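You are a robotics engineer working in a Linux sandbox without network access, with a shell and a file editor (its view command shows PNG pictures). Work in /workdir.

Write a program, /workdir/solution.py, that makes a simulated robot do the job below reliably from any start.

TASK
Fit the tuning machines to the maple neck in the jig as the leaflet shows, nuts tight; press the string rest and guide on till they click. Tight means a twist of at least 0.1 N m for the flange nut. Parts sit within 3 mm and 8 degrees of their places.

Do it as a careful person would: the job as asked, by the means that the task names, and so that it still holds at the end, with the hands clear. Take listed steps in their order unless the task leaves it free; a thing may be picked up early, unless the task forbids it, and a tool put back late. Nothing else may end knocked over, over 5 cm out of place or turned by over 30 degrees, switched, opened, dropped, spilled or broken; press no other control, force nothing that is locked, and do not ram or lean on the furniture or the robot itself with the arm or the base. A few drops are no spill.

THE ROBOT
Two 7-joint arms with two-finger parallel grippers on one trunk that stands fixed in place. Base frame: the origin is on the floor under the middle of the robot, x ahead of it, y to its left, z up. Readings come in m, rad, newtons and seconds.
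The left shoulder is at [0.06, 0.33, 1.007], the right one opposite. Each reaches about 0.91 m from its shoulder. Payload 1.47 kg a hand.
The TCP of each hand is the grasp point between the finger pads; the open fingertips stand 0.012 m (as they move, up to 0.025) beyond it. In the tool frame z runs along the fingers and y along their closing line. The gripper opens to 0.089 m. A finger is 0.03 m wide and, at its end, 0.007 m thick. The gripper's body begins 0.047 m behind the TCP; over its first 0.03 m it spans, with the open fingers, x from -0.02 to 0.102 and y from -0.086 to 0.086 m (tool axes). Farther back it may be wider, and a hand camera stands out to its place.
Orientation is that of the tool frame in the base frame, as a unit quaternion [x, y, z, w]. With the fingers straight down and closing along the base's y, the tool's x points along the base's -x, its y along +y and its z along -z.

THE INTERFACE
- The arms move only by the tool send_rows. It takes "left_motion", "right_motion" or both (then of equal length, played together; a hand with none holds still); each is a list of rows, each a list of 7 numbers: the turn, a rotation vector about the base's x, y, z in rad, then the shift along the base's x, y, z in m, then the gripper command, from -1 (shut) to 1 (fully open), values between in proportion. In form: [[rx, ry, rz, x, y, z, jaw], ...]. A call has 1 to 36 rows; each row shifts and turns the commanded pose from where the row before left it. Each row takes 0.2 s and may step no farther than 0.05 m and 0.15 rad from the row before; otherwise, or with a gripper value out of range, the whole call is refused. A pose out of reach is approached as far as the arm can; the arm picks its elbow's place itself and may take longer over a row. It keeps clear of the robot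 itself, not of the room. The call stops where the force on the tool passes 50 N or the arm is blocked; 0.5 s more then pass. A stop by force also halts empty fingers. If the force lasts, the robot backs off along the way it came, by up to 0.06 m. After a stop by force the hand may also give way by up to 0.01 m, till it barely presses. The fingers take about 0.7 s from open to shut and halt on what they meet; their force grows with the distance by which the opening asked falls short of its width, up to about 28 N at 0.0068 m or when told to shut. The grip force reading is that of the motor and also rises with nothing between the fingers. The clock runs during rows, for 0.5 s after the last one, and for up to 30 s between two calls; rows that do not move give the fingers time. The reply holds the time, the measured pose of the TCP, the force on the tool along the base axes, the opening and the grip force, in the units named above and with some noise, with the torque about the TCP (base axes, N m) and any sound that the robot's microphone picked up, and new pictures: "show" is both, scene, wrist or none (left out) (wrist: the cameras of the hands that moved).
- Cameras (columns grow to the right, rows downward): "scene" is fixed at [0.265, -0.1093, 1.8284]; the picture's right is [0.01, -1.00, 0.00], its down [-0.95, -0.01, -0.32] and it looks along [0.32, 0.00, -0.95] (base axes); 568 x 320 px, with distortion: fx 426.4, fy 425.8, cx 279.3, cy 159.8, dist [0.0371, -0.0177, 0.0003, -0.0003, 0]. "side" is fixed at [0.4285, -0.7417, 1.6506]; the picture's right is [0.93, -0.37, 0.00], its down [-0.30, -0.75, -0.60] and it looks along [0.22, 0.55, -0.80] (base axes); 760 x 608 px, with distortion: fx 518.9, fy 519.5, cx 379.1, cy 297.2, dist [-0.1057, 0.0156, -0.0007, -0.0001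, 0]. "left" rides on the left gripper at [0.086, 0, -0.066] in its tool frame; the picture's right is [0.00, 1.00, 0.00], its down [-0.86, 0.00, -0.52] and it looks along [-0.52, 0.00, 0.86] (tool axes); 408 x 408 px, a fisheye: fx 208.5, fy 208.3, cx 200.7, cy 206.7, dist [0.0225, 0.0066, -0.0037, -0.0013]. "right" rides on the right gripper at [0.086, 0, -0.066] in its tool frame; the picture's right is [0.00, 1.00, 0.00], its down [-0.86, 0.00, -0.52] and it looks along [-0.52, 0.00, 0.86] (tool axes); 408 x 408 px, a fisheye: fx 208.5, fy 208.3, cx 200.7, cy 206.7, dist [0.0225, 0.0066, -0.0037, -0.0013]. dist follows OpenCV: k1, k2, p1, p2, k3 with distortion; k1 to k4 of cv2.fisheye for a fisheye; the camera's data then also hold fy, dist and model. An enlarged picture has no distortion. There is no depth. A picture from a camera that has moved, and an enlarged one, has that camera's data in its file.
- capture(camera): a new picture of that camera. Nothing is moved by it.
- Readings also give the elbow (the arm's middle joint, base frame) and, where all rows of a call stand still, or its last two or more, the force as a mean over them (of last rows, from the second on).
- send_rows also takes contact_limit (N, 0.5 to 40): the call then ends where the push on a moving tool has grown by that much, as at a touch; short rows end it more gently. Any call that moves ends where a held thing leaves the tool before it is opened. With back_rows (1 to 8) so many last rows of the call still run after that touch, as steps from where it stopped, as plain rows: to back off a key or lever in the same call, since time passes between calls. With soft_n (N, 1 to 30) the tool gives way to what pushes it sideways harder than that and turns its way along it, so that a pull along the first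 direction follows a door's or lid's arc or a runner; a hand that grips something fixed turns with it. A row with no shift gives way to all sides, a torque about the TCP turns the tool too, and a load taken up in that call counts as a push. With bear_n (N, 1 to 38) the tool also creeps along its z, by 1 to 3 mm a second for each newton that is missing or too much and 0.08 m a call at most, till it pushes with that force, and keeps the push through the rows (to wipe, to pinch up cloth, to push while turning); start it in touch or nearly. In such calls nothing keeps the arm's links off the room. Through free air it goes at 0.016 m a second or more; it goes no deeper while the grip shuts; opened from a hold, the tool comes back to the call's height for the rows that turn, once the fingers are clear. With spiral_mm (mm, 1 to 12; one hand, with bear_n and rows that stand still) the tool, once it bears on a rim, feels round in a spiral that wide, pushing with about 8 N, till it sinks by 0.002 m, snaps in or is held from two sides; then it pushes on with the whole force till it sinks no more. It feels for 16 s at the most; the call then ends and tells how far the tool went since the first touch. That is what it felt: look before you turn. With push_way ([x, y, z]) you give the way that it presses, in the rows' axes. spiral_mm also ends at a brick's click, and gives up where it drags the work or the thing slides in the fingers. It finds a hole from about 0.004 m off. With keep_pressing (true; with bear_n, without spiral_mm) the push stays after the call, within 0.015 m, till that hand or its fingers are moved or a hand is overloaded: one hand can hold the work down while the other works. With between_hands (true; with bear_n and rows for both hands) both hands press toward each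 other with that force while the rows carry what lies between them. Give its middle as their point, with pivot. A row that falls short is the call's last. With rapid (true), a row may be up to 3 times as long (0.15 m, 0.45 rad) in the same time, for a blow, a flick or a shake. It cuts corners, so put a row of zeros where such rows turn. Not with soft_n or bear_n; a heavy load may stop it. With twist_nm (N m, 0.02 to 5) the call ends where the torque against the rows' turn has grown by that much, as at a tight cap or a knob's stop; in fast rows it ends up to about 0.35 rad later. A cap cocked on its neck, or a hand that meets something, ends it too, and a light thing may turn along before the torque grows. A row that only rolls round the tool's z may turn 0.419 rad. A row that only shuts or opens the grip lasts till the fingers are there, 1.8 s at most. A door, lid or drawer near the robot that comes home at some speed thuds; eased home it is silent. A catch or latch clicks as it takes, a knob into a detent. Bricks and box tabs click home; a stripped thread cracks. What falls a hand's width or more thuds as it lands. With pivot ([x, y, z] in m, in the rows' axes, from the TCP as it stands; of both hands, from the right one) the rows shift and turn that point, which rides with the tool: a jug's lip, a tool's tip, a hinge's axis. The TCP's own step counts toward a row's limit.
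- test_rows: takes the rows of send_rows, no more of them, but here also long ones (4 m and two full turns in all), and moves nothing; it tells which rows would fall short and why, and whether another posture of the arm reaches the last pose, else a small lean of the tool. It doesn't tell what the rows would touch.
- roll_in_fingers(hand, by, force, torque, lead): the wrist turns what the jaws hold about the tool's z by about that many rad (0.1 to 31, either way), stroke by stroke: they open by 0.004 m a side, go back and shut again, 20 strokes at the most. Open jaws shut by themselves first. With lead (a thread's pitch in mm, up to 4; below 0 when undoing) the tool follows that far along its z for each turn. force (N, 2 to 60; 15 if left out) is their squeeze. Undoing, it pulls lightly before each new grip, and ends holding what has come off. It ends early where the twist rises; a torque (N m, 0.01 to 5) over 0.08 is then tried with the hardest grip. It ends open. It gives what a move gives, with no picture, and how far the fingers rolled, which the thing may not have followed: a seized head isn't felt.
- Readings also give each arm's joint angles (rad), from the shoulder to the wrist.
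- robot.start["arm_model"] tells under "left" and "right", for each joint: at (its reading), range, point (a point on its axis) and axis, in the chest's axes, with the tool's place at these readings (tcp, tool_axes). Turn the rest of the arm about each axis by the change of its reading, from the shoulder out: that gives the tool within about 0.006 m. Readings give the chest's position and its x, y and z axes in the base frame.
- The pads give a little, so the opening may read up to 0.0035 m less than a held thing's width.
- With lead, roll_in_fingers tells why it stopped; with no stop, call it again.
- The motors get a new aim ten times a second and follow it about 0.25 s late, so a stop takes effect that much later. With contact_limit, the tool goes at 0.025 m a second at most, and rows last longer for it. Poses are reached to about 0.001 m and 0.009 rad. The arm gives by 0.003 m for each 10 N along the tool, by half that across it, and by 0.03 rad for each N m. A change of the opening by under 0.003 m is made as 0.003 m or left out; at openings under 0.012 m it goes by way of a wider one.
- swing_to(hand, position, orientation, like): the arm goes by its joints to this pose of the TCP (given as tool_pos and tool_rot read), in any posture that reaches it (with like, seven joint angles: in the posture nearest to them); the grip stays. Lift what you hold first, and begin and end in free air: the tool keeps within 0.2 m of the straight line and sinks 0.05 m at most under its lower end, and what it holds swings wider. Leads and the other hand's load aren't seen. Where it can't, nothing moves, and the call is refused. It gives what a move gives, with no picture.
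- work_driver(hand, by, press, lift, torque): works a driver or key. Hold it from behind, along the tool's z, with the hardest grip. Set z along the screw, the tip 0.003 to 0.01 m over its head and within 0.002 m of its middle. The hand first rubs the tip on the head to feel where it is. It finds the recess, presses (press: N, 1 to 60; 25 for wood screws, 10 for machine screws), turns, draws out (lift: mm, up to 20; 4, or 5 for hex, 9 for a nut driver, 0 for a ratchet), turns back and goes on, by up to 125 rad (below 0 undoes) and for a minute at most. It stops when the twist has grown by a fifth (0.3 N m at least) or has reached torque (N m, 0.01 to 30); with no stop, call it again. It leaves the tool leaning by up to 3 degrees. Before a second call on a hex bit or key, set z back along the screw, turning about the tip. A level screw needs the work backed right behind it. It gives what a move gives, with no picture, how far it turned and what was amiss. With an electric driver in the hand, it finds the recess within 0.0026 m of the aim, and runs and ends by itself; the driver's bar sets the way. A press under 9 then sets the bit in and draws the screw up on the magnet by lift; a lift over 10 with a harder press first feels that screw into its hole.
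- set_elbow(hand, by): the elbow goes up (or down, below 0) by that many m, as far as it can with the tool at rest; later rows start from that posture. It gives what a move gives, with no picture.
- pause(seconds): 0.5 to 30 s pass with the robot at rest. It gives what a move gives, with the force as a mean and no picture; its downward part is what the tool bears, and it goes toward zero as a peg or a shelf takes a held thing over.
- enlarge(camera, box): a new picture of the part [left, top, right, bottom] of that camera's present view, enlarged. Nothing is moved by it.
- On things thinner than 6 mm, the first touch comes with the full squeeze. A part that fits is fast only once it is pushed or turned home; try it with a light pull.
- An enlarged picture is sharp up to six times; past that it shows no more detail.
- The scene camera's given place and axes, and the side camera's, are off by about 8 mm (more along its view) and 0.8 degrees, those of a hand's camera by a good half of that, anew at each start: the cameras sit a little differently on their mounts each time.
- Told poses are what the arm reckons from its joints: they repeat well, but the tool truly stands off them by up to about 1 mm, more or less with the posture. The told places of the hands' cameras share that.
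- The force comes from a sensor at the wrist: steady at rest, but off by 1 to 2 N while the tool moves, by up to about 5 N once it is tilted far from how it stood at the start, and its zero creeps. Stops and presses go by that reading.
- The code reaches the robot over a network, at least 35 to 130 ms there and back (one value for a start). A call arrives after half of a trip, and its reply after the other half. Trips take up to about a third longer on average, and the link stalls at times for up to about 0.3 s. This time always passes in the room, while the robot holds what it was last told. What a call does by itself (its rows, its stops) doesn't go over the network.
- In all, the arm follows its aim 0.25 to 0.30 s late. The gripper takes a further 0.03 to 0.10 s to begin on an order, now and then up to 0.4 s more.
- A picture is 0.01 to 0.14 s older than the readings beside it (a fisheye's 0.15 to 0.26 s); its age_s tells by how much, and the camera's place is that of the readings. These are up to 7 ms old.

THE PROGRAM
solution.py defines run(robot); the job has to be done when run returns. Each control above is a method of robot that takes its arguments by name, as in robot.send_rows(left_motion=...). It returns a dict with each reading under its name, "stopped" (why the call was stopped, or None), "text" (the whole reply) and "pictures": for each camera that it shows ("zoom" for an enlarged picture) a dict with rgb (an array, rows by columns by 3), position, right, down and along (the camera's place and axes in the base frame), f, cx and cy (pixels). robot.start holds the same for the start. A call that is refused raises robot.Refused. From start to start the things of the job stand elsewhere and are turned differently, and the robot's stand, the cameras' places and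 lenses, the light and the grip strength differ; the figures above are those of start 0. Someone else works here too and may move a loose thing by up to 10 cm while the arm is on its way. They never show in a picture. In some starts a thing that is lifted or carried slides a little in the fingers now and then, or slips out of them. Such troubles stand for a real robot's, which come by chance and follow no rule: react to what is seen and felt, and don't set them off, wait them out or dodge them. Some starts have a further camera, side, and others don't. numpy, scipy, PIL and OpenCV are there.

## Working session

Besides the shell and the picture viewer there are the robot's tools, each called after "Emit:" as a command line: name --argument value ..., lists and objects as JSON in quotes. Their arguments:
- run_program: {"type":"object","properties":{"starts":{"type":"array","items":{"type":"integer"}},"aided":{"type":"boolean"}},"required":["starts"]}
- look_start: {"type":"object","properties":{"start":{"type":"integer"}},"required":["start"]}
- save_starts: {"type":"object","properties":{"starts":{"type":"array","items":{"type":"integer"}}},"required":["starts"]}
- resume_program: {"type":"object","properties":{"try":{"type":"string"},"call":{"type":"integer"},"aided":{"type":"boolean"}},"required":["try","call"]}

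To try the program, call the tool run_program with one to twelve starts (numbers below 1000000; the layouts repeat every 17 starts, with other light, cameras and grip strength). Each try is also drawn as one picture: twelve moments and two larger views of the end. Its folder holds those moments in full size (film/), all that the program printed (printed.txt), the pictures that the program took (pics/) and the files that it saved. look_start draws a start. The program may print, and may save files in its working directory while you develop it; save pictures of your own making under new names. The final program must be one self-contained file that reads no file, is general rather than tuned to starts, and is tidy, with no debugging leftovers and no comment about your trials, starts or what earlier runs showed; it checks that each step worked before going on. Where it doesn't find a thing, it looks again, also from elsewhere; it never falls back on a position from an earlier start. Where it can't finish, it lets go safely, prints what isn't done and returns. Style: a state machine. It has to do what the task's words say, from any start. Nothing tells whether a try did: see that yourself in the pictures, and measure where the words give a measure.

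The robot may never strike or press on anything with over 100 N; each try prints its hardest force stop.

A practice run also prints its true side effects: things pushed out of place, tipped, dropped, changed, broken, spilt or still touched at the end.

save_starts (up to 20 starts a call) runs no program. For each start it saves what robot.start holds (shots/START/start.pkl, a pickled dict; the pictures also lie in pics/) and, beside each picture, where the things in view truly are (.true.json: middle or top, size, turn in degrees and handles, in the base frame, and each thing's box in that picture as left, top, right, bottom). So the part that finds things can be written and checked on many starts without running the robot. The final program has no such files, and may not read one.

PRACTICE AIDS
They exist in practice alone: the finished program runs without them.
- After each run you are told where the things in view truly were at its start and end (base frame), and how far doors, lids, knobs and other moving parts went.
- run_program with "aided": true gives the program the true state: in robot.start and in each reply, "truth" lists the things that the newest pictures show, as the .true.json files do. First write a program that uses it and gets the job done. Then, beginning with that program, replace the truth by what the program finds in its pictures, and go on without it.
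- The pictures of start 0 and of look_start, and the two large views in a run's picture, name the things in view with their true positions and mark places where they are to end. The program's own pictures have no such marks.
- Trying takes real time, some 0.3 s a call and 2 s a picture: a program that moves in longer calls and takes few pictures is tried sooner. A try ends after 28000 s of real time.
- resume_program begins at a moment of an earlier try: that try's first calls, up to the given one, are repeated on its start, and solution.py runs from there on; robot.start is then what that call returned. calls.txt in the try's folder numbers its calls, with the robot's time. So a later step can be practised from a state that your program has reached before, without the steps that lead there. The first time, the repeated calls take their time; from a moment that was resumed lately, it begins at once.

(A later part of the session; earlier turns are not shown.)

```bash
cd /workdir; cat src/00_head.py src/10_shapes.py src/20_vision.py
```

```text
"""Fits six tuning machines, their nuts, the string guide and the string rest to a guitar neck."""
import collections
import copy
import functools
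import itertools

import cv2
import numpy as np
from scipy.optimize import least_squares
from scipy.spatial import ConvexHull
from scipy.spatial.transform import Rotation

MM = 1e-3
UP = np.array([0.0, 0.0, 1.0])


class Trouble(Exception):
    """A step cannot be finished."""


# ---------------------------------------------------------------- geometry

def vec(x=0.0, y=0.0, z=0.0):
    """A vector given in millimetres."""
    return np.array([x, y, z], float) * MM


def turn(axis, degrees):
    return Rotation.from_euler(axis, degrees, degrees=True).as_matrix()


def rotvec(matrix):
    return Rotation.from_matrix(matrix).as_rotvec()


def wrap(degrees, period=360.0):
    return (degrees + period / 2) % period - period / 2


def heading(v):
    return np.degrees(np.arctan2(v[1], v[0]))


def norm(v):
    return np.linalg.norm(v, axis=-1)


class Pose:
    """A rigid placement; a @ b chains two, a(points) maps points."""

    def __init__(self, p=(0.0, 0.0, 0.0), R=np.eye(3)):
        self.p, self.R = np.array(p, float), np.array(R, float)

    def __call__(self, points):
        return np.asarray(points) @ self.R.T + self.p

    def __matmul__(self, other):
        return Pose(self(other.p), self.R @ other.R)

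    def inverse(self):
        return Pose(-self.p @ self.R, self.R.T)

    def shifted(self, by):
        return Pose(self.p + by, self.R)

    def raised(self, by):
        return self.shifted(by * UP)

    def twisted(self, twist):
        """Shifted by twist[:3] and turned about its own origin by twist[3:], in outer axes."""
        return Pose(self.p + twist[:3], Rotation.from_rotvec(twist[3:]).as_matrix() @ self.R)

    @property
    def yaw(self):
        return heading(self.R[:, 1]) - 90.0

    @property
    def tilt(self):
        return np.degrees(np.arccos(np.clip(self.R[2, 2], -1.0, 1.0)))


def upright(p, yaw=0.0):
    return Pose(p, turn('z', yaw))


def pointing(yaw, pitch=0.0):
    """Tool axes with the fingers down; a pitch above 0 leans the tool so that its camera rises."""
    return turn('z', yaw) @ turn('y', 180.0 + pitch)


# ---------------------------------------------------------------- shapes (millimetres)

def box(x0, x1, y0, y1, z0, z1):
    return np.array(list(itertools.product((x0, x1), (y0, y1), (z0, z1))), float)


def lathe(profile, sides=24, phase=0.0):
    """The corners of a body of revolution about z, from (radius, height) pairs."""
    a = np.radians(phase) + np.arange(sides) * 2 * np.pi / sides
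    return np.concatenate([np.c_[r * np.cos(a), r * np.sin(a), np.full(sides, z)] for r, z in profile])


def blocked(planes, points, rays, margin):
    """Which of the segments from points along rays pass through a convex solid."""
    gap = points @ planes[:, :3].T + planes[:, 3] + margin
    rate = rays @ planes[:, :3].T
    rate[np.abs(rate) < 1e-12] = 1e-12
    t = -gap / rate
    return np.where(rate > 0, t, 1.0).min(1) > np.where(rate < 0, t, 0.0).max(1).clip(0.0)


def hull_planes(corners):
    return np.unique(ConvexHull(corners).equations.round(7), axis=0)


class Shape:
    """Convex solids and flat rims, kept as points along their edges."""

    def __init__(self, solids, rims=(), step=1.0, outline=False):
        self.outline = outline
        self.solids = [corners * MM for corners in solids]
        self.planes = [hull_planes(corners) for corners in self.solids]
        edges = []
        for index, corners in enumerate(self.solids):
            hull = ConvexHull(corners)
            normals = hull.equations[:, :3]
            for face, side in itertools.product(range(len(normals)), range(3)):
                other = hull.neighbors[face, side]
                bend = normals[face] @ normals[other]
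                if other > face and bend < 0.9999:
                    a, b = corners[np.delete(hull.simplices[face], side)]
                    edges.append((a, b, normals[face], normals[other], index, bend < 0.88 and not outline))
        for rim in rims:
            edges += [(a * MM, b * MM, UP, UP, -1, True) for a, b in zip(rim[:-1], rim[1:])]
        rows = []
        for a, b, *rest in edges:
            count = max(1, round(norm(b - a) / (step * MM)))
            rows += [(a + (b - a) * (i + 0.5) / count, (b - a) / norm(b - a), *rest) for i in range(count)]
        self.points, self.tangents, self.left, self.right, self.solid, self.crease = map(np.array, zip(*rows))

    def only(self, keep):
        """The same solids with just those edge points for which keep holds."""
        chosen = keep(self.points / MM)
        for name in ('points', 'tangents', 'left', 'right', 'solid', 'crease'):
            setattr(self, name, getattr(self, name)[chosen])
        return self

    def seen_from(self, eye):
        """Indices of the edge points that show from eye, which is given in the shape's frame."""
        rays = eye - self.points
        a, b = (rays * self.left).sum(1) > 0, (rays * self.right).sum(1) > 0
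        shown = np.flatnonzero((a != b) | (self.crease & a & b))
        for index, planes in enumerate(self.planes):
            back = rays[shown] * (0.3 if self.outline else 0.0)
            hidden = blocked(planes, self.points[shown] - back, rays[shown] + back, -2e-5 if self.outline else 2e-5)
            shown = shown[~hidden | (self.solid[shown] == index)]
        return shown


def circle(radius, x=0.0, y=0.0, z=0.0):
    ring = lathe([(radius, z)], 32) + [x, y, 0.0]
    return np.r_[ring, ring[:1]]


def rectangle(x, y):
    return np.array([[x, y, 0], [-x, y, 0], [-x, -y, 0], [x, -y, 0], [x, y, 0]], float)


# The jig's frame lies on its plate amid the nests, the neck's on the headstock amid the holes;
# y runs toward the headstock's end. A part's frame lies in the middle of its foot.
POSTS = np.array([[x, y, 0.0] for y in (-40.0, 0.0, 40.0) for x in (24.0, -24.0)])
HOLE_RADIUS = 5.25
NEST_WALLS = [box(-14.5, -11.5, -14.5, 14.5, 0, 5.8), box(-11.5, 14.5, 11.5, 14.5, 0, 5.8),
              box(-11.5, 14.5, -14.5, -11.5, 0, 5.8), box(11.5, 14.5, 5.1, 11.5, 0, 5.8),
              box(11.5, 14.5, -11.5, -5.1, 0, 5.8)]
NESTS = Shape([(wall + [26.0, y, 0.0]) * [np.sign(x), 1, 1] for x, y, _ in POSTS for wall in NEST_WALLS],
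              step=2.5, outline=True)
HOLES = Shape([], [circle(HOLE_RADIUS, x, y) for x, y, _ in POSTS])
TUNER = Shape([box(-10.6, 10.6, -8.7, 12.5, 0.2, 11.6),
               lathe([(4.35, 11.6), (4.35, 32.4), (3.3, 33.5)]),
               lathe([(3.1, 33.5), (3.1, 43.6), (2.05, 44.7)]),
               lathe([(1.75, 12.5), (1.75, 24.1)], 16)[:, [0, 2, 1]] + [0, 0, 6.6],
               np.array([[s * x, y, z] for s in (-1, 1) for z in (5.0, 9.2)
                         for x, y in ((4.7, 24.1), (9.55, 31.85), (6.9, 38.8))])])
NUT = Shape([lathe([(8.9, 0), (8.9, 1.0)]), lathe([(8.1, 1.0), (8.1, 8.1)], 6, 30)], [circle(4.85, z=8.1)], step=0.7)
GUIDE = Shape([lathe([(5.5, 0), (5.5, 9.0)]), lathe([(6.2, 9.0), (6.2, 10.5), (5.2, 11.4)])], step=0.7, outline=True)
REST = Shape([box(-20.9, 20.9, -2.8, 2.8, 0, 11.6)], outline=True)
FLAT_REST = Shape([box(-20.9, 20.9, -5.8, 5.8, 0, 5.6)], outline=True)
POST = Shape([lathe([(4.35, 0), (4.35, 6.4), (3.3, 7.5)]), lathe([(3.1, 7.5), (3.1, 17.6), (2.05, 18.7)])], step=0.5)
PIN = Shape([lathe([(2.0, 0), (2.0, 6.0), (1.3, 6.8)])], step=0.4, outline=True)
SLOT = Shape([box(-21.2, 21.2, 3.7, 9.0, 0, 3.0), box(-21.3, 21.3, -60, -3.7, 0, 5.0)], outline=True).only(lambda p: p[:, 1] > -25)
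BOARD = Shape([box(-135, 135, -460, 460, -9, 0)], [rectangle(135 - d, 460 - d) for d in (5, 10, 15)], step=3.0)
PLATE = Shape([box(-67.5, 67.5, -545, 85, -15, 0)], step=3.0)
HEADSTOCK = Shape([box(-37, 37, -100, 80, -14, 0), box(-22, 22, -200, -88.8, 0, 11)], step=3.0)

# ---------------------------------------------------------------- pictures

CAMERA_MOUNT = Pose([0.0864, 0.0, -0.0666], turn('y', -31.245) @ turn('z', 90.0))
FREE = np.eye(6)
SLIDING = FREE[:, [0, 1]]
PLANAR = FREE[:, [0, 1, 5]]
LEVEL = FREE[:, [0, 1, 2, 5]]


class Lens:
    """Maps between points in a camera's frame and pixels."""

    def __init__(self, data):
        self.f = np.array([data['f'], data.get('fy', data['f'])])
        self.centre = np.array([data['cx'], data['cy']])
        self.size = np.array(data['rgb'].shape[1::-1])
        self.bend = np.array(data['dist'], float) if data.get('model') == 'fisheye' else None

    def project(self, v):
        if self.bend is None:
            return v[..., :2] / np.maximum(v[..., 2:], 1e-6) * self.f + self.centre
        r = np.maximum(norm(v[..., :2]), 1e-12)
        angle = np.minimum(np.arctan2(r, v[..., 2]), 1.4)
        radius = angle * (1 + sum(k * angle ** (2 * i + 2) for i, k in enumerate(self.bend)))
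        return v[..., :2] * (radius / r)[..., None] * self.f + self.centre

    def covers(self, pixels):
        return ((pixels > 3) & (pixels < self.size - 4)).all(-1)

    def rays(self, pixels):
        """Directions through the pixels of an enlarged picture."""
        flat = (np.asarray(pixels, float) - self.centre) / self.f
        return np.concatenate([flat, np.ones(flat.shape[:-1] + (1,))], -1)


class View:
    """A picture from a hand's camera, with the pose that the tool had."""

    def __init__(self, data, tcp, mount, opening):
        self.rgb, self.lens, self.opening = data['rgb'], Lens(data), opening
        axes = Rotation.from_matrix(np.array([data['right'], data['down'], data['along']]).T).as_matrix()
        self.tool = Pose(tcp, axes @ CAMERA_MOUNT.R.T)
        self.camera = self.tool @ mount
        self.tones = cv2.GaussianBlur(np.sqrt(self.rgb.astype(np.float32) / 255 + 0.01), (0, 0), 0.9)
        self.screens = [hull_planes(self.tool(corners)) for corners in hand_solids(opening)]

    def project(self, points):
        return self.lens.project((np.asarray(points) - self.camera.p) @ self.camera.R)

    def on_plane(self, pixels, z):
        rays = self.lens.rays(pixels) @ self.camera.R.T
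        return self.camera.p + rays * (z - self.camera.p[2]) / rays[..., 2:]

    def scale(self, point):
        """Pixels to the metre at that point."""
        return self.lens.f[0] / ((point - self.camera.p) @ self.camera.R[:, 2])

    def behind(self, *things):
        """The same view, minding that these placed shapes hide what lies behind them."""
        view = copy.copy(self)
        view.screens = self.screens + [hull_planes(pose(solid)) for shape, pose in things for solid in shape.solids]
        return view

    def shows(self, points):
        """Which points lie in the picture and are not behind the hand or another screen."""
        shown = self.lens.covers(self.project(points))
        for planes in self.screens:
            shown &= ~blocked(planes, points, self.camera.p - points, 0.0)
        return shown

    def sample(self, image, pixels):
        pixels = pixels.astype(np.float32)
        return cv2.remap(image, pixels[..., 0], pixels[..., 1], cv2.INTER_LINEAR, borderMode=cv2.BORDER_REPLICATE)

    def edges(self, shape, pose):
        """Indices, places and picture directions of those of a shape's edge points that show."""
        index = shape.seen_from(pose.inverse()(self.camera.p))
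        index = index[self.shows(pose(shape.points[index]))]
        points = pose(shape.points[index])
        along = self.project(points + shape.tangents[index] @ pose.R.T * 1e-4) - self.project(points)
        return index, points, along / (norm(along)[:, None] + 1e-12)

    def snap(self, points, along, reach):
        """For each point the nearest clear edge across it: where it lies, its normal and its weight."""
        pixels, across = self.project(points), along[:, ::-1] * [-1, 1]
        steps = np.arange(-reach - 1, reach + 1.01, 0.5)
        line = pixels[:, None] + across[:, None] * steps[:, None]
        tones = np.mean([self.sample(self.tones, line + k * along[:, None]) for k in (-2, 0, 2)], 0)
        slope = norm(tones[:, 2:] - tones[:, :-2])
        before, middle, after, steps = slope[:, :-2], slope[:, 1:-1], slope[:, 2:], steps[2:-2]
        merit = ((middle >= before) & (middle >= after)) * np.minimum(middle, 0.06) * np.exp(-(steps / reach) ** 2)
        pick = np.arange(len(points)), merit.argmax(1)
        curve = np.minimum(before[pick] - 2 * middle[pick] + after[pick], -1e-9)
        offset = steps[pick[1]] + np.clip(0.25 * (before[pick] - after[pick]) / curve, -0.5, 0.5)
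        weight = np.minimum(middle[pick] / 0.04, 1.0) ** 2 * (merit[pick] > 0)
        return pixels + across * offset[:, None], across, weight


def finger_reach(opening):
    """How far the fingertips stand beyond the TCP at that opening."""
    return np.interp(opening / MM, (0, 8, 14, 30, 42, 55, 70, 89), (24.4, 25.0, 25.2, 25.0, 23.8, 21.9, 18.9, 12.1)) * MM


@functools.lru_cache
def hand_solids(opening):
    """The fingers, their links and the gripper's body, a little oversize, in the tool's frame."""
    half, tip = opening / MM / 2, finger_reach(opening) / MM
    finger = [box(-15.5, 15.5, half - 0.3, half + 7.5, tip - 45, tip + 0.3),
              np.r_[box(-11, 11, half, half + 14, tip - 14, tip - 13), box(-11, 11, half, half + 17, tip - 45, tip - 44)],
              np.r_[box(-21, 21, half, half + 21, tip - 34, tip - 33), box(-21, 21, 5, half + 50, -50, -49)]]
    return [c * [1, side, 1] * MM for c in finger for side in (-1, 1)] + [box(-40, 35, -50, 50, -100, -45) * MM]


@functools.lru_cache
def hand_planes(opening):
    """The faces of the hand's solids and of its camera."""
    return [hull_planes(corners) for corners in hand_solids(opening) + [box(30, 106, -20, 20, -100, -47) * MM]]


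def refine(views, shape, pose, freedom, reaches=(6, 4, 3, 2)):
    """Moves a shape within its freedom till its edges lie on the pictures' edges."""
    for reach in reaches:
        matches = []
        for view in views:
            index, points, along = view.edges(shape, pose)
            if len(index):
                matches.append((view, shape.points[index], *view.snap(points, along, reach)))
        if not matches:
            break
        strength = np.concatenate([match[4] for match in matches])

        def misses(trial):
            return np.concatenate([((view.project(trial(points)) - found) * across).sum(1)
                                   for view, points, found, across, _ in matches])

        for _ in range(4):
            miss = misses(pose)
            slopes = np.array([misses(pose.twisted(1e-5 * way)) - miss for way in freedom.T]).T / 1e-5
            weighted = slopes.T * strength / (1 + (miss / (0.3 * reach)) ** 2)
            damping = np.diag(1e6 * norm(freedom[:3].T) ** 2 + 100.0)
            pose = pose.twisted(-freedom @ np.linalg.solve(weighted @ slopes + damping, weighted @ miss))
    return pose


def support(views, shape, pose):
    """The share of a shape's showing edges that the pictures bear out."""
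    votes = []
    for view in views:
        index, points, along = view.edges(shape, pose)
        if len(index):
            found, _, weight = view.snap(points, along, 4)
            slack = max(0.8, 0.2 * MM * view.scale(pose.p))
            votes.append(np.sqrt(weight) * np.exp(-0.5 * (norm(found - view.project(points)) / slack) ** 2))
    return float(np.concatenate(votes).mean()) if votes else 0.0


def edge_field(tones, blur):
    """At each pixel the cosine and sine of twice the edge's normal, weighted by how clear the edge is."""
    tones = cv2.GaussianBlur(tones, (0, 0), blur)
    gx, gy = cv2.Sobel(tones, cv2.CV_32F, 1, 0) / 8, cv2.Sobel(tones, cv2.CV_32F, 0, 1) / 8
    xx, xy, yy = (gx * gx).sum(2), (gx * gy).sum(2), (gy * gy).sum(2)
    return np.dstack([xx - yy, 2 * xy]) / (xx + yy + 0.006 ** 2)[..., None]


def search(view, shape, poses, radius, step=0.7 * MM, keep=3):
    """Slides a shape level about each of the poses and returns the places where it fits best."""
    field = edge_field(view.tones, max(0.5, 0.5 * step * view.scale(poses[0].p)))
    line = np.arange(-radius, radius + step / 2, step)
    grid = np.array([[x, y, 0.0] for x in line for y in line if np.hypot(x, y) <= radius + step / 2])
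    found = []
    for pose in poses:
        index, points, along = view.edges(shape, pose)
        if len(index) < 20:
            continue
        few = slice(None, None, len(index) // 100 + 1)
        points, (tx, ty) = points[few], along[few].T
        seen = view.sample(field, view.project(grid[:, None] + points))
        merit = (seen[..., 0] * (ty * ty - tx * tx) - seen[..., 1] * 2 * tx * ty).mean(1)
        found.append((merit.max(), pose.shifted(grid[merit.argmax()])))
    return [pose for _, pose in sorted(found, key=lambda entry: -entry[0])[:keep]]


def locate(view, shape, poses, radius, freedom, keep=3):
    """The best fit of a shape near the poses, with its support."""
    fits = [refine([view], shape, pose, freedom) for pose in search(view, shape, poses, radius, keep=keep) + poses[:1]]
    return max(((pose, support([view], shape, pose)) for pose in fits), key=lambda fit: fit[1])
```

```bash
cd /workdir; cat src/25_find.py src/27_parts.py src/30_arm.py
```

```text
# ---------------------------------------------------------------- finding things

def plan_view(view, frame, xs, ys):
    """The picture as seen from straight above, on a grid in a level frame, and where it is valid."""
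    pixels = view.project(frame(np.stack(np.meshgrid(xs, ys, 0.0, indexing='ij'), -1)[:, :, 0]))
    return view.sample(view.rgb, pixels).astype(np.float32), view.lens.covers(pixels)


def find_headstock(view, heights):
    """The place where six dark spots on maple best match the holes, and how well they do."""
    step = 1.5 * MM
    xs, ys = np.arange(0.2, 0.9, step), np.arange(-0.35, 0.45, step)
    best = 0.0, None
    for z in heights:
        rgb, valid = plan_view(view, Pose(z * UP), xs, ys)
        around = cv2.morphologyEx(cv2.GaussianBlur(rgb, (0, 0), 1.0), cv2.MORPH_CLOSE, np.ones((11, 11)))
        maple = valid & (around[..., 0] > 1.3 * around[..., 2]) & (around[..., 0] > 40)
        spots = maple * (1 - cv2.GaussianBlur(rgb[..., 0], (0, 0), 1.5) / (around[..., 0] + 1))
        for yaw in range(-45, 46, 3):
            shifts = np.round(POSTS @ turn('z', yaw).T * MM / step).astype(int)[:, :2]
            match = np.min([np.roll(spots, -shift, (0, 1)) for shift in shifts], 0)
            i, j = np.unravel_index(match.argmax(), match.shape)
            if match[i, j] > best[0]:
                best = match[i, j], upright([xs[i], ys[j], z], yaw)
    return best


def fit_holes(view, guess, radius):
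    """The headstock's pose in one picture, and its support."""
    trials = [guess.raised(z * MM) @ upright(vec(), yaw) for z in (-12, -6, 0, 6, 12) for yaw in (-3, 0, 3)]
    return locate(view, HOLES, trials, radius, FREE)


def fit_mount(sightings, mount, neck):
    """The camera's true place on its hand, and the neck's pose, from sightings of the holes."""
    def misses(x):
        holes = neck.twisted(LEVEL @ x[6:])(POSTS * MM)
        return np.concatenate([(view.lens.project((view.tool @ mount.twisted(x[:6])).inverse()(holes))
                                - view.project(seen(POSTS * MM))).ravel() / view.scale(seen.p) / (0.2 * MM)
                               for view, seen in sightings] + [x[:3] / vec(6, 6, 1), x[3:6] / 0.01])

    fit = least_squares(misses, np.zeros(10), x_scale=1e-3, loss='soft_l1')
    return mount.twisted(fit.x[:6]), neck.twisted(LEVEL @ fit.x[6:]), np.sqrt(np.mean(fit.fun ** 2)) * 0.2 * MM


# ---------------------------------------------------------------- loose parts

BOARD_HALF = vec(135, 460, 0)
BOARD_THICKNESS = 9 * MM
FLANGE_RADIUS = 8.9 * MM


def brass(rgb, mat):
    red, green, blue = np.moveaxis(rgb / mat, -1, 0)
    return (red - blue > 0.4 * (red + blue)) & (green < 0.85 * red) & (green > 0.4 * red)


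def pale(rgb, mat):
    ratio = rgb / mat
    return (ratio.min(-1) > 1.25) & (ratio.min(-1) > 0.7 * ratio.max(-1))


def dark(rgb, mat):
    """Dark spots, but not dark lines or areas."""
    grey = cv2.GaussianBlur(rgb.mean(-1), (0, 0), 2.5)
    lines = np.ones((1, 35)), np.ones((35, 1)), np.eye(25), np.eye(25)[::-1]
    around = np.min([cv2.morphologyEx(grey, cv2.MORPH_CLOSE, np.uint8(line)) for line in lines], 0)
    return np.clip(5 * (1 - grey / (around + 1)), 0, 1) * (grey < 0.7 * mat.mean())


class Kind:
    """A sort of part: its shape, its period about z, a patch of its top with a telling colour, and how it is gripped."""

    def __init__(self, name, shape, period, colour, patch, least, width, opening, height):
        self.name, self.shape, self.period = name, shape, period
        self.colour, self.patch, self.least = colour, np.array(patch, float) * MM, least
        self.width, self.opening, self.height = width * MM, opening * MM, height * MM
        self.freedom = PLANAR if period else SLIDING
        self.middle = (shape.points.min(0) + shape.points.max(0)) / 2
        self.radius = norm(shape.points - self.middle).max()

    def hold(self, yaw, pitch=0.0, offset=0.0):
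        """The tool's pose in the part's frame; leaning fingers take the part by their lower corner."""
        R, side = pointing(0.0, pitch), np.copysign(1.0, pitch)
        inset = np.clip(1.2 / np.tan(np.radians(abs(pitch) + 1e-6)), 5.0, 15.0)
        corner = R @ (vec(-15.0 * side) + finger_reach(self.width) * UP)
        return upright(vec(), yaw) @ Pose(vec(inset * side + offset) + self.height * UP - corner, R)

    def holds(self, yaws, pitches=(0, 8, 16, 24, 28, -8, -16), offsets=()):
        """Ways to hold the part, each with a measure of how awkward it is."""
        ways = [(pitch, 0.0) for pitch in pitches] + [(0, offset) for offset in offsets]
        return [(self.hold(yaw, pitch, offset), max(pitch, -1.5 * pitch) / 6 + abs(offset) / 5)
                for yaw in yaws for pitch, offset in ways]


class Part:
    """A part where it was seen, and how well the pictures bore that out."""

    def __init__(self, kind, pose, merit=1.0):
        self.kind, self.pose, self.merit = kind, pose, merit

    @property
    def points(self):
        return self.pose(self.kind.shape.points)


BAR = [(x, 0, 5) for x in range(-17, 18, 4)]
TUNERS = Kind('tuner', TUNER, 360, pale, [(x, y, 9) for x in (-4, 4) for y in (28, 35)], 0.5, 8.7, 18, 13)
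NUTS = Kind('nut', NUT, 60, brass, lathe([(6.2, 8)], 12), 0.28, 13.9, 23, 2.3)
RESTS = Kind('string rest', REST, 180, pale, BAR, 0.62, 6.1, 18, 7.0)
FLAT_RESTS = Kind('string rest', FLAT_REST, 180, pale, BAR, 0.62, 42.0, 52, 2.0)
GUIDES = Kind('string guide', GUIDE, 0, dark, lathe([(4, 11)], 8), 0.3, 12.5, 22, 2.3)


def beyond_edge(board, point):
    """How far a point lies outside the board's nearest edge, and the level way out across that edge."""
    local = board.inverse()(point)
    axis = np.argmax((np.abs(local) - BOARD_HALF)[:2])
    return abs(local[axis]) - BOARD_HALF[axis], board.R[:, axis] * np.sign(local[axis])


class Survey:
    """Pictures taken from one place, joined to a plan of the bench at the height of the parts' tops."""

    def __init__(self, views, board, corner, size):
        self.views, self.board = views, board
        self.frame = board @ Pose(corner + 9 * MM * UP)
        xs, ys = (np.arange(0.0, length, MM) for length in size[:2])
        self.rgb, self.free = np.zeros((len(xs), len(ys), 3), np.float32), np.zeros((len(xs), len(ys)), np.uint8)
        for view in views:
            rgb, valid = plan_view(view, self.frame, xs, ys)
            self.rgb[valid], self.free[valid] = rgb[valid], 1
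        spots = corner[:2] + np.stack(np.meshgrid(xs, ys, indexing='ij'), -1)
        self.free[(np.abs(spots) > BOARD_HALF[:2] + 24 * MM).any(-1)] = 0
        self.mat = np.median(self.rgb[self.free > 0], 0)
        self.field = edge_field(np.sqrt(self.rgb / 255 + 0.01), 1.0) * cv2.erode(self.free, np.ones((7, 7)))[..., None]

    def matched(self, image, points, weights):
        """The weighted sum of the image at the points, for every shift of them."""
        stencil = np.zeros((91, 91), np.float32)
        np.add.at(stencil, tuple(np.round(points[:, :2] / MM).astype(int).T + 45), weights / len(points))
        return cv2.filter2D(image.astype(np.float32), -1, stencil, borderType=cv2.BORDER_CONSTANT)

    def merits(self, kind, pose, coloured):
        """For each place, how well the edges, along and across, and the colour of a part so turned match the plan."""
        shown = kind.shape.seen_from(pose.inverse()(UP))
        points, (tx, ty, _) = pose(kind.shape.points[shown]), (kind.shape.tangents[shown] @ pose.R.T).T
        top = np.abs(points[:, 2] - 9 * MM) < 5 * MM
        along = np.abs(kind.shape.tangents[shown, 0]) > 0.7
        edges = [self.matched(self.field[..., 0], points[side], (tx * tx - ty * ty)[side])
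                 - self.matched(self.field[..., 1], points[side], (2 * tx * ty)[side]) for side in (top & along, top & ~along)]
        return np.sqrt(np.prod(np.clip(edges, 0, 1), 0)) * self.matched(coloured, pose(kind.patch), 1.0)

    def claim(self, part):
        """Marks what the part covers in the plan as taken."""
        eye, plan = self.views[0].camera.p, self.frame.inverse()
        for solid in part.kind.shape.solids:
            rays = part.pose(solid) - eye
            spots = plan(eye + rays * (self.frame.p[2] - eye[2]) / rays[:, 2:]) / MM
            outline = cv2.convexHull(np.round(spots[:, 1::-1]).astype(np.int32))
            cv2.fillConvexPoly(self.free, outline, 0)
            cv2.polylines(self.free, [outline], True, 0, 5)

    def find(self, kinds, count):
        """Up to so many parts of these kinds, the clearest first."""
        coloured = kinds[0].colour(self.rgb, self.mat) * self.free
        trials = [(kind, upright(vec(), yaw)) for kind in kinds for yaw in range(0, kind.period or 1, 6)]
        merits = np.array([self.merits(kind, pose, coloured) for kind, pose in trials])
        best, which, parts = merits.max(0), merits.argmax(0), []
        while len(parts) < count:
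            i, j = np.unravel_index(best.argmax(), best.shape)
            kind, pose = trials[which[i, j]]
            if best[i, j] < kind.least:
                break
            pose = refine(self.views, kind.shape, self.frame @ Pose(vec(i, j, -9), pose.R), kind.freedom)
            parts.append(Part(kind, pose, best[i, j]))
            self.claim(parts[-1])
            cv2.circle(best, (int(j), int(i)), 12, 0.0, -1)
            best *= self.free
        return parts


def stances(part, board):
    """The ways in which a surveyed part may really stand: kind, trial poses and their range beyond the board's edge."""
    beyond, out = beyond_edge(board, part.pose.p)
    for kind in (RESTS, FLAT_RESTS) if part.kind in (RESTS, FLAT_RESTS) else (part.kind,):
        yaws = {0: [0], 60: range(0, 60, 10)}.get(kind.period, (-5, 0, 5))
        poses = [part.pose @ upright(vec(), yaw) for yaw in yaws]
        yield kind, poses, (-np.inf, 2 * MM)
        if beyond > -8 * MM:
            yield kind, [pose.raised(-BOARD_THICKNESS) for pose in poses], (4 * MM, np.inf)
        if beyond > -8 * MM and kind is NUTS:
            for tilt in np.radians((31, 37, 43, 49, 55)):
                lean = np.r_[(FLANGE_RADIUS * np.sin(tilt) - BOARD_THICKNESS) * UP, np.cross(UP, out) * tilt]
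                yield kind, [pose.twisted(lean) for pose in poses], (-3 * MM, 11 * MM)


def inspect(view, part, board):
    """What a close picture makes of a surveyed part."""
    fits = [Part(part.kind, part.pose, 0.0)]
    for kind, poses, (low, high) in stances(part, board):
        pose, merit = locate(view.behind((BOARD, board.raised(-1.5 * MM))), kind.shape, poses, 13 * MM, kind.freedom, keep=2)
        if low < beyond_edge(board, pose.p)[0] < high:
            fits.append(Part(kind, pose, merit))
    return max(fits, key=lambda fit: fit.merit)


# ---------------------------------------------------------------- arms

FULL_OPENING = 0.089


class Arm:
    """One arm with its gripper and its camera."""

    def __init__(self, robot, side):
        self.robot, self.side, self.reading = robot, side, robot.start
        self.shoulder = np.array(robot.start['chest position']) + robot.start['arm_model'][side]['point'][0]
        self.lens = Lens(robot.start['pictures'][side])
        self.mount = CAMERA_MOUNT
        self.held = None
        self.aim = self.pose
        self.jaw = float(np.clip(2 * self.opening / FULL_OPENING - 1, -1, 1))

    def read(self, name):
        return np.array(self.reading[f'{self.side}_{name}'], float)

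    @property
    def pose(self):
        return Pose(self.read('tool_pos'), Rotation.from_quat(self.read('tool_rot')).as_matrix())

    @property
    def opening(self):
        return float(self.read('width'))

    def heard(self):
        """Whether the last call brought the click of a part going home."""
        return 'snap' in str(self.reading.get('heard'))

    def slack(self, pose):
        """How much farther out the arm could still reach than to that pose."""
        wrist = pose.p - 0.247 * pose.R[:, 2] - self.shoulder
        along = wrist @ pose.R[:, 2]
        return 0.647 - np.hypot(along, np.sqrt(max(wrist @ wrist - along ** 2, 0.0)) - 0.076)

    def facing(self, point):
        """The tool's yaw over that point with the last joint in the middle of its range."""
        return heading(point - self.shoulder) + 180.0

    def winding(self, pose):
        """How far the last joint stands from the middle of its range at that pose, in degrees."""
        return wrap(pose.yaw - self.facing(pose.p))

    def reaches(self, pose, margin=6 * MM):
        return self.slack(pose) > margin and abs(self.winding(pose)) < 155.0

    def send(self, poses, hold=0, **options):
        """Plays the poses as rows; tells whether a stop ended them early."""
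        poses = list(poses)
        poses += [poses[-1] if poses else self.aim] * hold
        for first in range(0, len(poses), 36):
            path = [self.aim] + poses[first:first + 36]
            rows = [[*rotvec(b.R @ a.R.T).tolist(), *(b.p - a.p).tolist(), self.jaw] for a, b in zip(path, path[1:])]
            self.reading = self.robot.send_rows(**{f'{self.side}_motion': rows}, **options)
            if self.reading['stopped']:
                self.aim = self.pose
                if "row's line" in self.reading['stopped']:
                    way = (path[-1].p - path[0].p) / max(norm(path[-1].p - path[0].p), 1e-9)
                    self.aim = Pose(path[0].p + way * (way @ (self.pose.p - path[0].p)), path[0].R)
                if 'left the tool' in self.reading['stopped']:
                    self.held = None
                    raise Trouble(f'what the {self.side} hand held has slipped out')
                return True
            self.aim = path[-1]
        return False

    def trim(self):
        """At rest in free air: draws the reckoned aim toward where the tool really stands."""
        miss = np.r_[self.pose.p - self.aim.p, rotvec(self.pose.R @ self.aim.R.T)]
        self.aim = self.aim.twisted(miss * (1.0 if norm(miss[:3]) > 1.5 * MM or norm(miss[3:]) > 0.025 else 0.4))

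    def path(self, start, goal, step=0.04):
        """Poses along a straight line; the tool turns the way round that the last joint allows."""
        spin = wrap(goal.yaw - start.yaw)
        if abs(spin) > 25.0:
            now = self.winding(start)
            if start is self.aim:
                joint = np.degrees(self.read('joint angles')[6]) * (1 if self.side == 'left' else -1)
                now = joint + wrap(now - joint)
            spin += 360.0 * round((self.winding(goal) - now - spin) / 360.0)
        lean = rotvec(start.R.T @ turn('z', -spin) @ goal.R)
        count = int(max(1, np.ceil(norm(goal.p - start.p) / step), np.ceil((abs(np.radians(spin)) + norm(lean)) / 0.145)))
        return [Pose(start.p + t * (goal.p - start.p), turn('z', t * spin) @ start.R @ Rotation.from_rotvec(t * lean).as_matrix())
                for t in np.arange(1, count + 1) / count]

    def route(self, goals, step):
        poses = []
        for goal in goals:
            poses += self.path(poses[-1] if poses else self.aim, goal, step)
        return poses

    def move(self, *goals, step=0.04, hold=0, **options):
        return self.send(self.route(goals, step), hold, **options)

    def go(self, *goals, step=0.04):
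        """Moves through free air and comes to rest; near the shoulder in short legs, minding the elbow."""
        poses = self.route(goals, step)
        leg = 8 if min(norm((pose.p - 0.247 * pose.R[:, 2] - self.shoulder)[:2]) for pose in poses) < 0.5 else 36
        while poses:
            if self.send(poses[:leg], hold=0 if poses[leg:] else 4):
                raise Trouble(f'the {self.side} arm was stopped on its way: {self.reading["stopped"]}')
            poses = poses[leg:]
            if (self.read('elbow')[1] - self.shoulder[1]) * np.sign(self.shoulder[1]) > 0.05:
                self.reading = self.robot.set_elbow(hand=self.side, by=0.1)
        self.trim()

    def travel(self, goal, height):
        """Goes to the goal by way of that height."""
        ends = [Pose([*pose.p[:2], height], pose.R) for pose in (self.aim, goal) if pose.p[2] < height - MM]
        self.go(*ends, goal)

    def touch(self, goal, force=3.0, slow=8 * MM, hold=0):
        """Moves toward the goal, over the last stretch slowly; tells whether something was met on the way."""
        way = self.aim.p - goal.p
        poses = self.path(self.aim, goal.shifted(way * slow / norm(way)), 5 * MM) if norm(way) > slow else []
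        return self.send(poses + self.path(poses[-1] if poses else self.aim, goal, 1.5 * MM), hold, contact_limit=force)

    def press(self, forces):
        """Bears down with each of the forces in turn; tells whether that brought a click."""
        for force in forces:
            if not self.heard():
                self.send([], hold=6, bear_n=force, soft_n=2, push_way=[0.0, 0.0, -1.0])
                log('press', force, self.pose.p * 1e3, self.read('force'))
        return self.heard()

    def feel_in(self, goal, within):
        """Lowers what is held to the goal; where it lands on a rim, feels round for the hole. Tells whether it is in."""
        self.touch(goal.raised(-2 * MM), slow=12 * MM)
        log('down', (self.pose.p - goal.p) * 1e3, self.read('force'))
        if self.pose.p[2] - goal.p[2] > within:
            self.send([], hold=3, bear_n=7, spiral_mm=2.5, push_way=[0.0, 0.0, -1.0])
            log('spiral', (self.pose.p - goal.p) * 1e3, self.read('force'), (self.reading['stopped'] or '')[28:70])
        return self.pose.p[2] - goal.p[2] < within

    def rise(self, by):
        """Draws the tool straight up, from where it really stands."""
        self.aim = Pose(self.pose.p, self.aim.R)
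        self.go(self.aim.raised(min(by, 8 * MM)), self.aim.raised(by), step=0.015)

    def clearance(self, pose, opening, points):
        """How near the hand at that pose comes to the points, up to 1 cm."""
        local = pose.inverse()(points[norm(points - pose.p) < 0.15])
        return min([0.01] + [(local @ planes[:, :3].T + planes[:, 3]).max(1).min(initial=0.01) for planes in hand_planes(opening)])

    def settle(self, goal, within=0.4 * MM, tries=3):
        """Brings the tool to rest within that distance, sideways, of the goal."""
        self.go(goal)
        for _ in range(tries):
            miss = self.pose.p - goal.p
            if norm(miss[:2]) < within and abs(miss[2]) < 2 * within:
                return
            self.go(goal.raised(2 * MM), goal)

    def grip(self, opening):
        """Drives the jaws to that opening, or onto what lies between them."""
        self.jaw = float(np.clip(2 * opening / FULL_OPENING - 1, -1, 1))
        self.send([], hold=2)
        return self.opening

    def release(self):
        kind, _ = self.held
        self.held = None
        self.grip(kind.opening)

    def wait(self, seconds=0.5):
        self.reading = self.robot.pause(seconds=seconds)

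    def look(self, point=None, radius=0.0):
        """A whole picture, or one enlarged to that radius about a point."""
        if point is None:
            data = self.robot.capture(camera=self.side)['pictures'][self.side]
        else:
            camera = self.pose @ self.mount
            half = int(np.clip(self.lens.f[0] * radius / norm(point - camera.p), 34, 130))
            x, y = np.clip(self.lens.project(camera.inverse()(point)), half, self.lens.size - half).astype(int).tolist()
            data = self.robot.enlarge(camera=self.side, box=[x - half, y - half, x + half, y + half])['pictures']['zoom']
        return View(data, self.read('tool_pos'), self.mount, self.opening)

    def viewpoint(self, point, distance, angle, winding=0.0):
        """The tool's pose from which the camera sees a point that many degrees off the tool's axis."""
        R, a = pointing(self.facing(point) + winding), np.radians(angle)
        return Pose(point - R @ (self.mount.p + distance * np.array([-np.sin(a), 0.0, np.cos(a)])), R)
```

```bash
cd /workdir; cat src/40_bench.py; cat src/dbg.py; cat lib.py tr.py mont.py
```

```text
# ---------------------------------------------------------------- the bench

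JIG_BESIDE_NECK = Pose(vec(133, 0, -11))
BOARD_UNDER_JIG = Pose(vec(-55, -100, -15))
NECK_ON_JIG = Pose(vec(z=26))
ANY_YAW = range(0, 360, 15)


class Bench:
    """What is known of the things on the bench, and the moves that fetch and put down loose parts."""

    def __init__(self, robot):
        self.left, self.right = Arm(robot, 'left'), Arm(robot, 'right')
        self.neck = self.jig = self.board = None
        self.loose, self.fitted, self.mistaken, self.blocked = [], [], [], []

    def travel(self, arm, goal):
        arm.travel(goal, self.jig.p[2] + 0.095)

    def descend(self, arm, goal):
        """Travels to above the goal and comes down to it, feeling for anything in the way."""
        self.travel(arm, goal.raised(min(0.05, max(0.0, self.jig.p[2] + 0.095 - goal.p[2]))))
        if arm.touch(goal, 5.0, 3 * MM, hold=2):
            self.blocked.append(goal)
            log('blocked', (arm.pose.p - goal.p) * 1e3, arm.read('force'))
            raise Trouble(f'something is in the way of the {arm.side} hand')

    def park(self, arm):
        if arm is self.left:
            goal = arm.viewpoint(self.board(vec(0, 335, 0)), 0.30, 8)
        else:
            goal = Pose(self.jig(vec(-100, -330, 250)), pointing(180))
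        if norm(goal.p - arm.pose.p) > 5 * MM:
            self.travel(arm, goal)

    def use(self, arm):
        """Gets the other arm out of this one's way."""
        self.park(self.right if arm is self.left else self.left)
        return arm

    def hand_for(self, pose):
        """The left arm if it reaches the pose with ease, else whichever reaches it better."""
        return self.use(max(self.left, self.right, key=lambda arm: min(arm.slack(pose.raised(0.04)), 12 * MM)))

    def count(self, kind):
        return sum(part.kind is kind for part in self.fitted)

    def survey(self):
        """Looks over the end of the board where the loose parts lie."""
        self.park(self.use(self.left))
        views = [self.left.look(self.board(vec(x, y, 0)), 0.097) for x in (-75, 75) for y in (260, 410)]
        survey = Survey(views, self.board, vec(-165, 185, 0), vec(330, 305, 0))
        self.loose = (survey.find([TUNERS], 6 - self.count(TUNERS)) + survey.find([NUTS], 6 - self.count(NUTS))
                      + survey.find([RESTS, FLAT_RESTS], 1 - self.count(RESTS)) + survey.find([GUIDES], 3))
        log('survey', [sum(p.kind is k for p in self.loose) for k in (TUNERS, NUTS, RESTS, FLAT_RESTS, GUIDES)])

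    def obstacles(self, but=None):
        things = [(BOARD, self.board), (PLATE, self.jig), (HEADSTOCK, self.neck)]
        return np.concatenate([pose(shape.points) for shape, pose in things]
                              + [part.points[::3] for part in self.loose + self.fitted if part is not but])

    def effort(self, arm, kind, tool, points):
        """How awkward it is for the arm to open its jaws at that pose; infinite if it cannot."""
        if not (arm.reaches(tool) and arm.reaches(tool.raised(0.08))):
            return np.inf
        room = arm.clearance(tool, kind.opening, points) - 0.6 * MM
        corners = (self.board.inverse() @ tool)(np.concatenate(hand_solids(kind.opening)))
        overhang = (corners - BOARD_HALF)[corners[:, 2] < 0.06, :2].max(initial=0.025) - 0.025
        setbacks = sum(norm(tool.p - pose.p) < 3 * MM and norm(rotvec(tool.R @ pose.R.T)) < 0.1 for pose in self.blocked)
        return (arm.winding(tool) / 110) ** 2 + 2 * MM / room + overhang / (3 * MM) + 3 * setbacks if room > 0 else np.inf

    def choose(self, arm, part, holds, places=()):
        """The effort, the hold and the place with which the arm best takes the part to one of the places."""
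        best, points = (np.inf, None, None), self.obstacles(but=part)
        near = [points[norm(points - pose.p) < 0.13] for pose in (part.pose, *places[:1])]
        for hold, cost in sorted(holds, key=lambda entry: entry[1]):
            if cost < best[0]:
                cost += self.effort(arm, part.kind, part.pose @ hold, near[0])
            if cost < best[0]:
                ends = [(cost + self.effort(arm, part.kind, place @ hold, near[1]), hold, place) for place in places]
                best = min(best, *ends or [(cost, hold, None)], key=lambda entry: entry[0])
        return best

    def pick_out(self, kinds, effort=lambda part: 0.0):
        """Surveys the loose parts and returns the handiest of these kinds, as a close look shows it."""
        self.survey()
        parts = [part for part in self.loose if part.kind in kinds]
        if not parts:
            raise Trouble(f'no {kinds[0].name} is to be seen')
        part = min(parts, key=lambda part: min(effort(part), 20.0) - 8 * part.merit
                   + 30 * sum(norm(part.pose.p - spot) < 8 * MM for spot in self.mistaken))
        return self.look_closely(self.left, part)

    def look_closely(self, arm, part):
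        yaw = arm.facing(part.pose.p) - part.pose.yaw
        hovers = [part.pose.raised(0.05) @ part.kind.hold(yaw, pitch) for pitch in (0, 10, 20, 30)]
        self.travel(arm, next((pose for pose in hovers if arm.reaches(pose.raised(0.03))), hovers[-1]))
        view = arm.look(part.pose(part.kind.middle), part.kind.radius + 14 * MM)
        seen = inspect(view, part, self.board)
        log('inspect', seen.kind.name, 'flat' * (seen.kind is FLAT_RESTS), part.merit, seen.merit, self.board.inverse() @ seen.pose); show(view, (seen.kind.shape, seen.pose))
        if seen.merit < 0.42:
            self.mistaken.append(part.pose.p)
            raise Trouble(f'the {part.kind.name} is not where it seemed to be')
        self.loose = [other for other in self.loose if other is not part and norm(other.pose.p - seen.pose.p) > 14 * MM] + [seen]
        return seen

    def take(self, arm, part, hold):
        """Grips the part and lifts it a little."""
        kind, tool = part.kind, part.pose @ hold
        arm.grip(kind.opening)
        self.descend(arm, tool)
        if norm(arm.pose.p - tool.p) > 0.8 * MM:
            arm.settle(tool, 0.6 * MM)
        width = arm.grip(0.0)
        log('take', kind.name, 'width', width * 1e3, 'winding', arm.winding(tool), 'lean', 180 - hold.tilt, 'miss', (arm.pose.p - tool.p) * 1e3)
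        if not -1.5 * MM < width - kind.width < 4.5 * MM:
            arm.grip(kind.opening)
            raise Trouble(f'the {kind.name} is not between the fingers')
        miss = part.pose.inverse()(arm.pose.p) - hold.p
        arm.held = kind, hold.shifted(miss - hold.R[:, 1] * (miss @ hold.R[:, 1]))
        self.loose.remove(part)
        arm.rise(0.02)

    def put_down(self, arm, taker=None, holds=None):
        """Sets what the arm holds on a free spot of the mat, where the taker can get it with one of the holds."""
        kind, hold = arm.held
        taker, holds = taker or arm, holds or kind.holds(ANY_YAW, pitches=[0])
        points = self.obstacles()
        tall = points[points[:, 2] > self.board.p[2] + 2 * MM]
        spots = [self.board(vec(x, y)) for x in range(-100, 101, 20) for y in range(225, 431, 20)]
        spots = [spot for spot in spots if taker.slack(upright(spot) @ kind.hold(0)) > 0.02]
        spots.sort(key=lambda spot: 0.1 * norm(spot - arm.pose.p) - min(norm((tall - spot)[:, :2]).min(), kind.radius + 25 * MM))
        for spot in spots:
            near = points[norm(points - spot) < 0.13]
            effort, place = min(((self.effort(arm, kind, place @ hold, near)
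                                  + min(cost + (taker.winding(place @ way) / 110) ** 2 for way, cost in holds), place)
                                 for place in (upright(spot, yaw) for yaw in ANY_YAW)), key=lambda entry: entry[0])
            if effort < np.inf:
                break
        else:
            raise Trouble(f'there is no room to put the {kind.name} down')
        self.travel(arm, (place @ hold).raised(0.04))
        arm.touch((place @ hold).raised(-3 * MM), slow=12 * MM)
        log('put down', kind.name, self.board.inverse() @ place, (arm.pose.p - (place @ hold).p) * 1e3)
        arm.release()
        arm.rise(0.05)
        self.loose.append(Part(kind, place))
        return self.loose[-1]

    def shift(self, part, taker, holds):
        """Moves a part with the left hand from where it is awkward to get to a better spot."""
        kind, arm = part.kind, self.use(self.left)
        yaws = (90, 270) if kind in (RESTS, FLAT_RESTS) else ANY_YAW
        if kind is RESTS:
            part.kind = kind = FLAT_RESTS
        if part.pose.p[2] < self.board.p[2] - MM:
            out = beyond_edge(self.board, part.pose.p)[1]
            part.pose = upright([*part.pose(vec(z=4.5))[:2], self.board.p[2] - BOARD_THICKNESS], part.pose.yaw)
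            yaws = [heading(out) - part.pose.yaw + yaw for yaw in (0, 180)]
        _, hold, _ = self.choose(arm, part, kind.holds(yaws, offsets=(-12, -10, -8, 8, 10, 12)))
        if hold is None:
            self.mistaken.append(part.pose.p)
            raise Trouble(f'the {kind.name} cannot be got at')
        self.take(arm, part, hold)
        return self.put_down(arm, taker, holds)

    def fetch(self, arm, part, holds, places=()):
        """Takes a part up, if need be by way of a better spot; returns that one of the places which suits the hold."""
        if places:
            points = self.obstacles(but=part)
            points = points[norm(points - places[0].p) < 0.13]
            holds = [way for way in holds if any(self.effort(arm, part.kind, place @ way[0], points) < np.inf for place in places)]
        if not holds:
            raise Trouble(f'the place of the {part.kind.name} is out of reach')
        effort, hold, place = self.choose(arm, part, holds, places)
        if effort > 12.0 or part.pose.p[2] < self.board.p[2] - MM:
            part = self.shift(part, arm, holds)
            part = self.look_closely(self.use(arm), part)
            effort, hold, place = self.choose(arm, part, holds, places)
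        elif arm is not self.left:
            part = self.look_closely(self.use(arm), part)
            effort, hold, place = self.choose(arm, part, holds, places)
        log('fetch', part.kind.name, 'effort', effort)
        if hold is None:
            raise Trouble(f'the {part.kind.name} cannot be got at')
        self.take(arm, part, hold)
        return place

    def present(self, arm, place, height, radius):
        """Brings the held part that high over its place and corrects the hold by a close picture, which it returns."""
        kind, hold = arm.held
        self.descend(arm, (place @ hold).raised(height))
        tool = Pose(arm.pose.p, (place @ hold).R)
        expected = tool @ hold.inverse()
        view = arm.look((expected(kind.middle) + place(kind.middle)) / 2, radius)
        seen, merit = locate(view, kind.shape, [expected], 2.5 * MM, kind.freedom)
        log('held', kind.name, merit, expected.inverse() @ seen, 'width', arm.opening * 1e3); show(view, (kind.shape, seen))
        if merit < 0.35:
            raise Trouble(f'the {kind.name} has shifted in the fingers')
        arm.held = kind, seen.inverse() @ tool
        return view.behind((kind.shape, seen))


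# ---- development aids (not part of the final program)
import pickle, time
from PIL import Image
np.set_printoptions(precision=4, suppress=True, linewidth=170)
Pose.__repr__ = lambda s: '<%s yaw %.1f tilt %.1f>' % ((s.p * 1e3).round(1).tolist(), wrap(s.yaw), s.tilt)
_N = [0]
_view_init = View.__init__
def _vi(s, data, tcp, mount, opening):
    _view_init(s, data, tcp, mount, opening)
    if not globals().get('OFFLINE'):
        _N[0] += 1; s.n = _N[0]
        pickle.dump(({k: v for k, v in data.items() if k != 'rgb'}, tcp, mount.p, mount.R, opening), open('v%03d.pkl' % s.n, 'wb'))
        Image.fromarray(data['rgb']).save('v%03d.jpg' % s.n, quality=97, subsampling=0)
View.__init__ = _vi
def load(run, n, start='*'):
    import glob
    f = glob.glob('/workdir/runs/%03d_start%s/v%03d.pkl' % (run, start, n))[0]
    data, tcp, p, R, o = pickle.load(open(f, 'rb')); data['rgb'] = np.array(Image.open(f[:-4] + '.jpg'))
    v = View(data, tcp, Pose(p, R), o); v.n = n
    return v
def overlay(view, *fits, sc=1.5):
    im = cv2.resize((np.clip(view.rgb / 255., 0, 1) ** 0.7 * 255).astype(np.uint8), None, fx=sc, fy=sc, interpolation=cv2.INTER_CUBIC)
    for shape, pose in fits:
        for u in view.project(view.edges(shape, pose)[1]):
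            cv2.circle(im, tuple(((u + .5) * sc * 16 - 8).astype(int).tolist()), 14, (255, 0, 255), -1, cv2.LINE_AA, 4)
    return im
def show(view, *fits):
    Image.fromarray(overlay(view, *fits)).save('o%03d.jpg' % view.n, quality=90)
def rep(a, t=''):
    r = a.reading
    extra = [l for l in r['text'].split('\n') if not l.startswith(('left', 'right', 'chest', 'clock'))]
    print(t, 't%.0f' % r['clock'], a.pose.__repr__().split(' tilt')[0], 'F', a.read('force').tolist(), 'T', a.read('wrist_torque').tolist(), 'w %.1f' % (a.opening * 1e3), a.read('gripper_force'), '|'.join(extra)[:TEXT], flush=True)
TEXT = 60
def resumed(robot):
    if 'left' not in robot.start['pictures'] or 'right' not in robot.start['pictures']:
        robot.start['pictures'] = {k: robot.capture(camera=k)['pictures'][k] for k in ('left', 'right')}

_CLOCK = [0.0]
_CALLS = [0]
def log(*a):
    line = ' '.join(map(str, ['%4.0f c%d v%d' % (_CLOCK[0], _CALLS[0], _N[0]), *[('%.2f' % x if isinstance(x, (float, np.floating)) else x.round(1).tolist() if isinstance(x, np.ndarray) else x) for x in a]]))
    if globals().get('OFFLINE'): print(line); return
    open('log.txt', 'a').write(line + '\n')
    if a[0] in ('TROUBLE', 'ELBOW'): print(line[:90], flush=True)
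class _Robot:
    def __init__(s, r): s._r = r; s.start = r.start; s.Refused = r.Refused
    def __getattr__(s, name):
        def call(**k):
            r = getattr(s._r, name)(**k); _CALLS[0] += 1; _CLOCK[0] = r.get('clock', _CLOCK[0])
            if r.get('left_elbow', [0, 0])[1] > 0.41 and _CALLS[0] > 8: log('ELBOW', r['left_elbow'])
            if r.get('heard'): log('heard', r['heard'])
            if r.get('stopped') and not any(x in k for x in ('contact_limit', 'twist_nm', 'spiral_mm')): log('stopped', r['stopped'])
            elif r.get('stopped') and ' 50' in r['stopped']: log('stopped', r['stopped'])
            if 'truth' in r and r.get('pictures'): open('truth.txt', 'a').write('%d %s\n' % (_CALLS[0], [(t['name'][:6], t['centre'], t['yaw'], t['tilt']) for t in r['truth']]))
            return r
        return call
_STATE = {}
_job_init = Job.__init__
def _dump(job):
    pk = lambda p: p and (p.p, p.R)
    kinds = [TUNERS, NUTS, RESTS, FLAT_RESTS, GUIDES]
    conv = lambda v: ('P', v.p, v.R) if isinstance(v, Pose) else ('K', kinds.index(v)) if isinstance(v, Kind) else ('T', conv(v.kind), conv(v.pose)) if isinstance(v, Part) else ('L', [conv(x) for x in v]) if isinstance(v, (list, tuple)) else ('V', v)
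    return {**{k: conv(v) for k, v in vars(job).items() if not isinstance(v, Arm) and k != 'robot' and not callable(v) or isinstance(v, Pose)},
            **{(a.side, k): conv(getattr(a, k)) for a in (job.left, job.right) for k in ('mount', 'aim', 'jaw', 'held')}}
def _restore(job, d):
    kinds = [TUNERS, NUTS, RESTS, FLAT_RESTS, GUIDES]
    back = lambda v: Pose(v[1], v[2]) if v[0] == 'P' else kinds[v[1]] if v[0] == 'K' else Part(back(v[1]), back(v[2])) if v[0] == 'T' else [back(x) for x in v[1]] if v[0] == 'L' else v[1]
    for k, v in d.items():
        setattr(getattr(job, k[0]), k[1], back(v)) if isinstance(k, tuple) else setattr(job, k, back(v))
_log = log
def log(*a):
    if a[0] == 'STATE' and _STATE.get('job'): pickle.dump((a[1], _dump(_STATE['job'])), open('s%04d.pkl' % _CALLS[0], 'wb'))
    _log(*a)
RESUME = None
def run(robot):
    robot = _Robot(robot)
    if RESUME:
        import base64
        resumed(robot)
    job = _STATE['job'] = Job(robot)
    if RESUME:
        name, d = pickle.loads(base64.b64decode(RESUME[1])); _restore(job, d); _CALLS[0] += RESUME[0]
        job.run(getattr(job, name))
    else:
        job.run(job.find_work)
import glob
OFFLINE=True
exec(''.join(open(f).read() for f in sorted(glob.glob('/workdir/src/[0-8]*.py'))+['/workdir/src/dbg.py']))
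import json,glob
NAMES={'tuning machine':TUNERS,'flange nut':NUTS,'string guide':GUIDES,'bone string rest':RESTS}
def truth(start):
    out=[]
    for t in json.load(open(f'/workdir/shots/{start%17}/pics/000_left.true.json'))['things']:
        if t['name'] in NAMES:
            k=NAMES[t['name']]; p=np.array(t['centre'])
            if k is TUNERS: p=upright(p,t['yaw'])(vec(y=-15))
            out.append((k,p,t['yaw'],t['tilt']))
    return out
import sys
from PIL import Image
# mont.py out cols scale files...
out,cols,sc=sys.argv[1],int(sys.argv[2]),float(sys.argv[3]); ims=[Image.open(f).convert('RGB') for f in sys.argv[4:]]
ims=[i.resize((int(i.width*sc),int(i.height*sc)),Image.LANCZOS) for i in ims]
w=max(i.width for i in ims);h=max(i.height for i in ims)
W=Image.new('RGB',(w*cols,h*((len(ims)+cols-1)//cols)))
for k,i in enumerate(ims): W.paste(i,((k%cols)*w,(k//cols)*h))
W.save(out)
```

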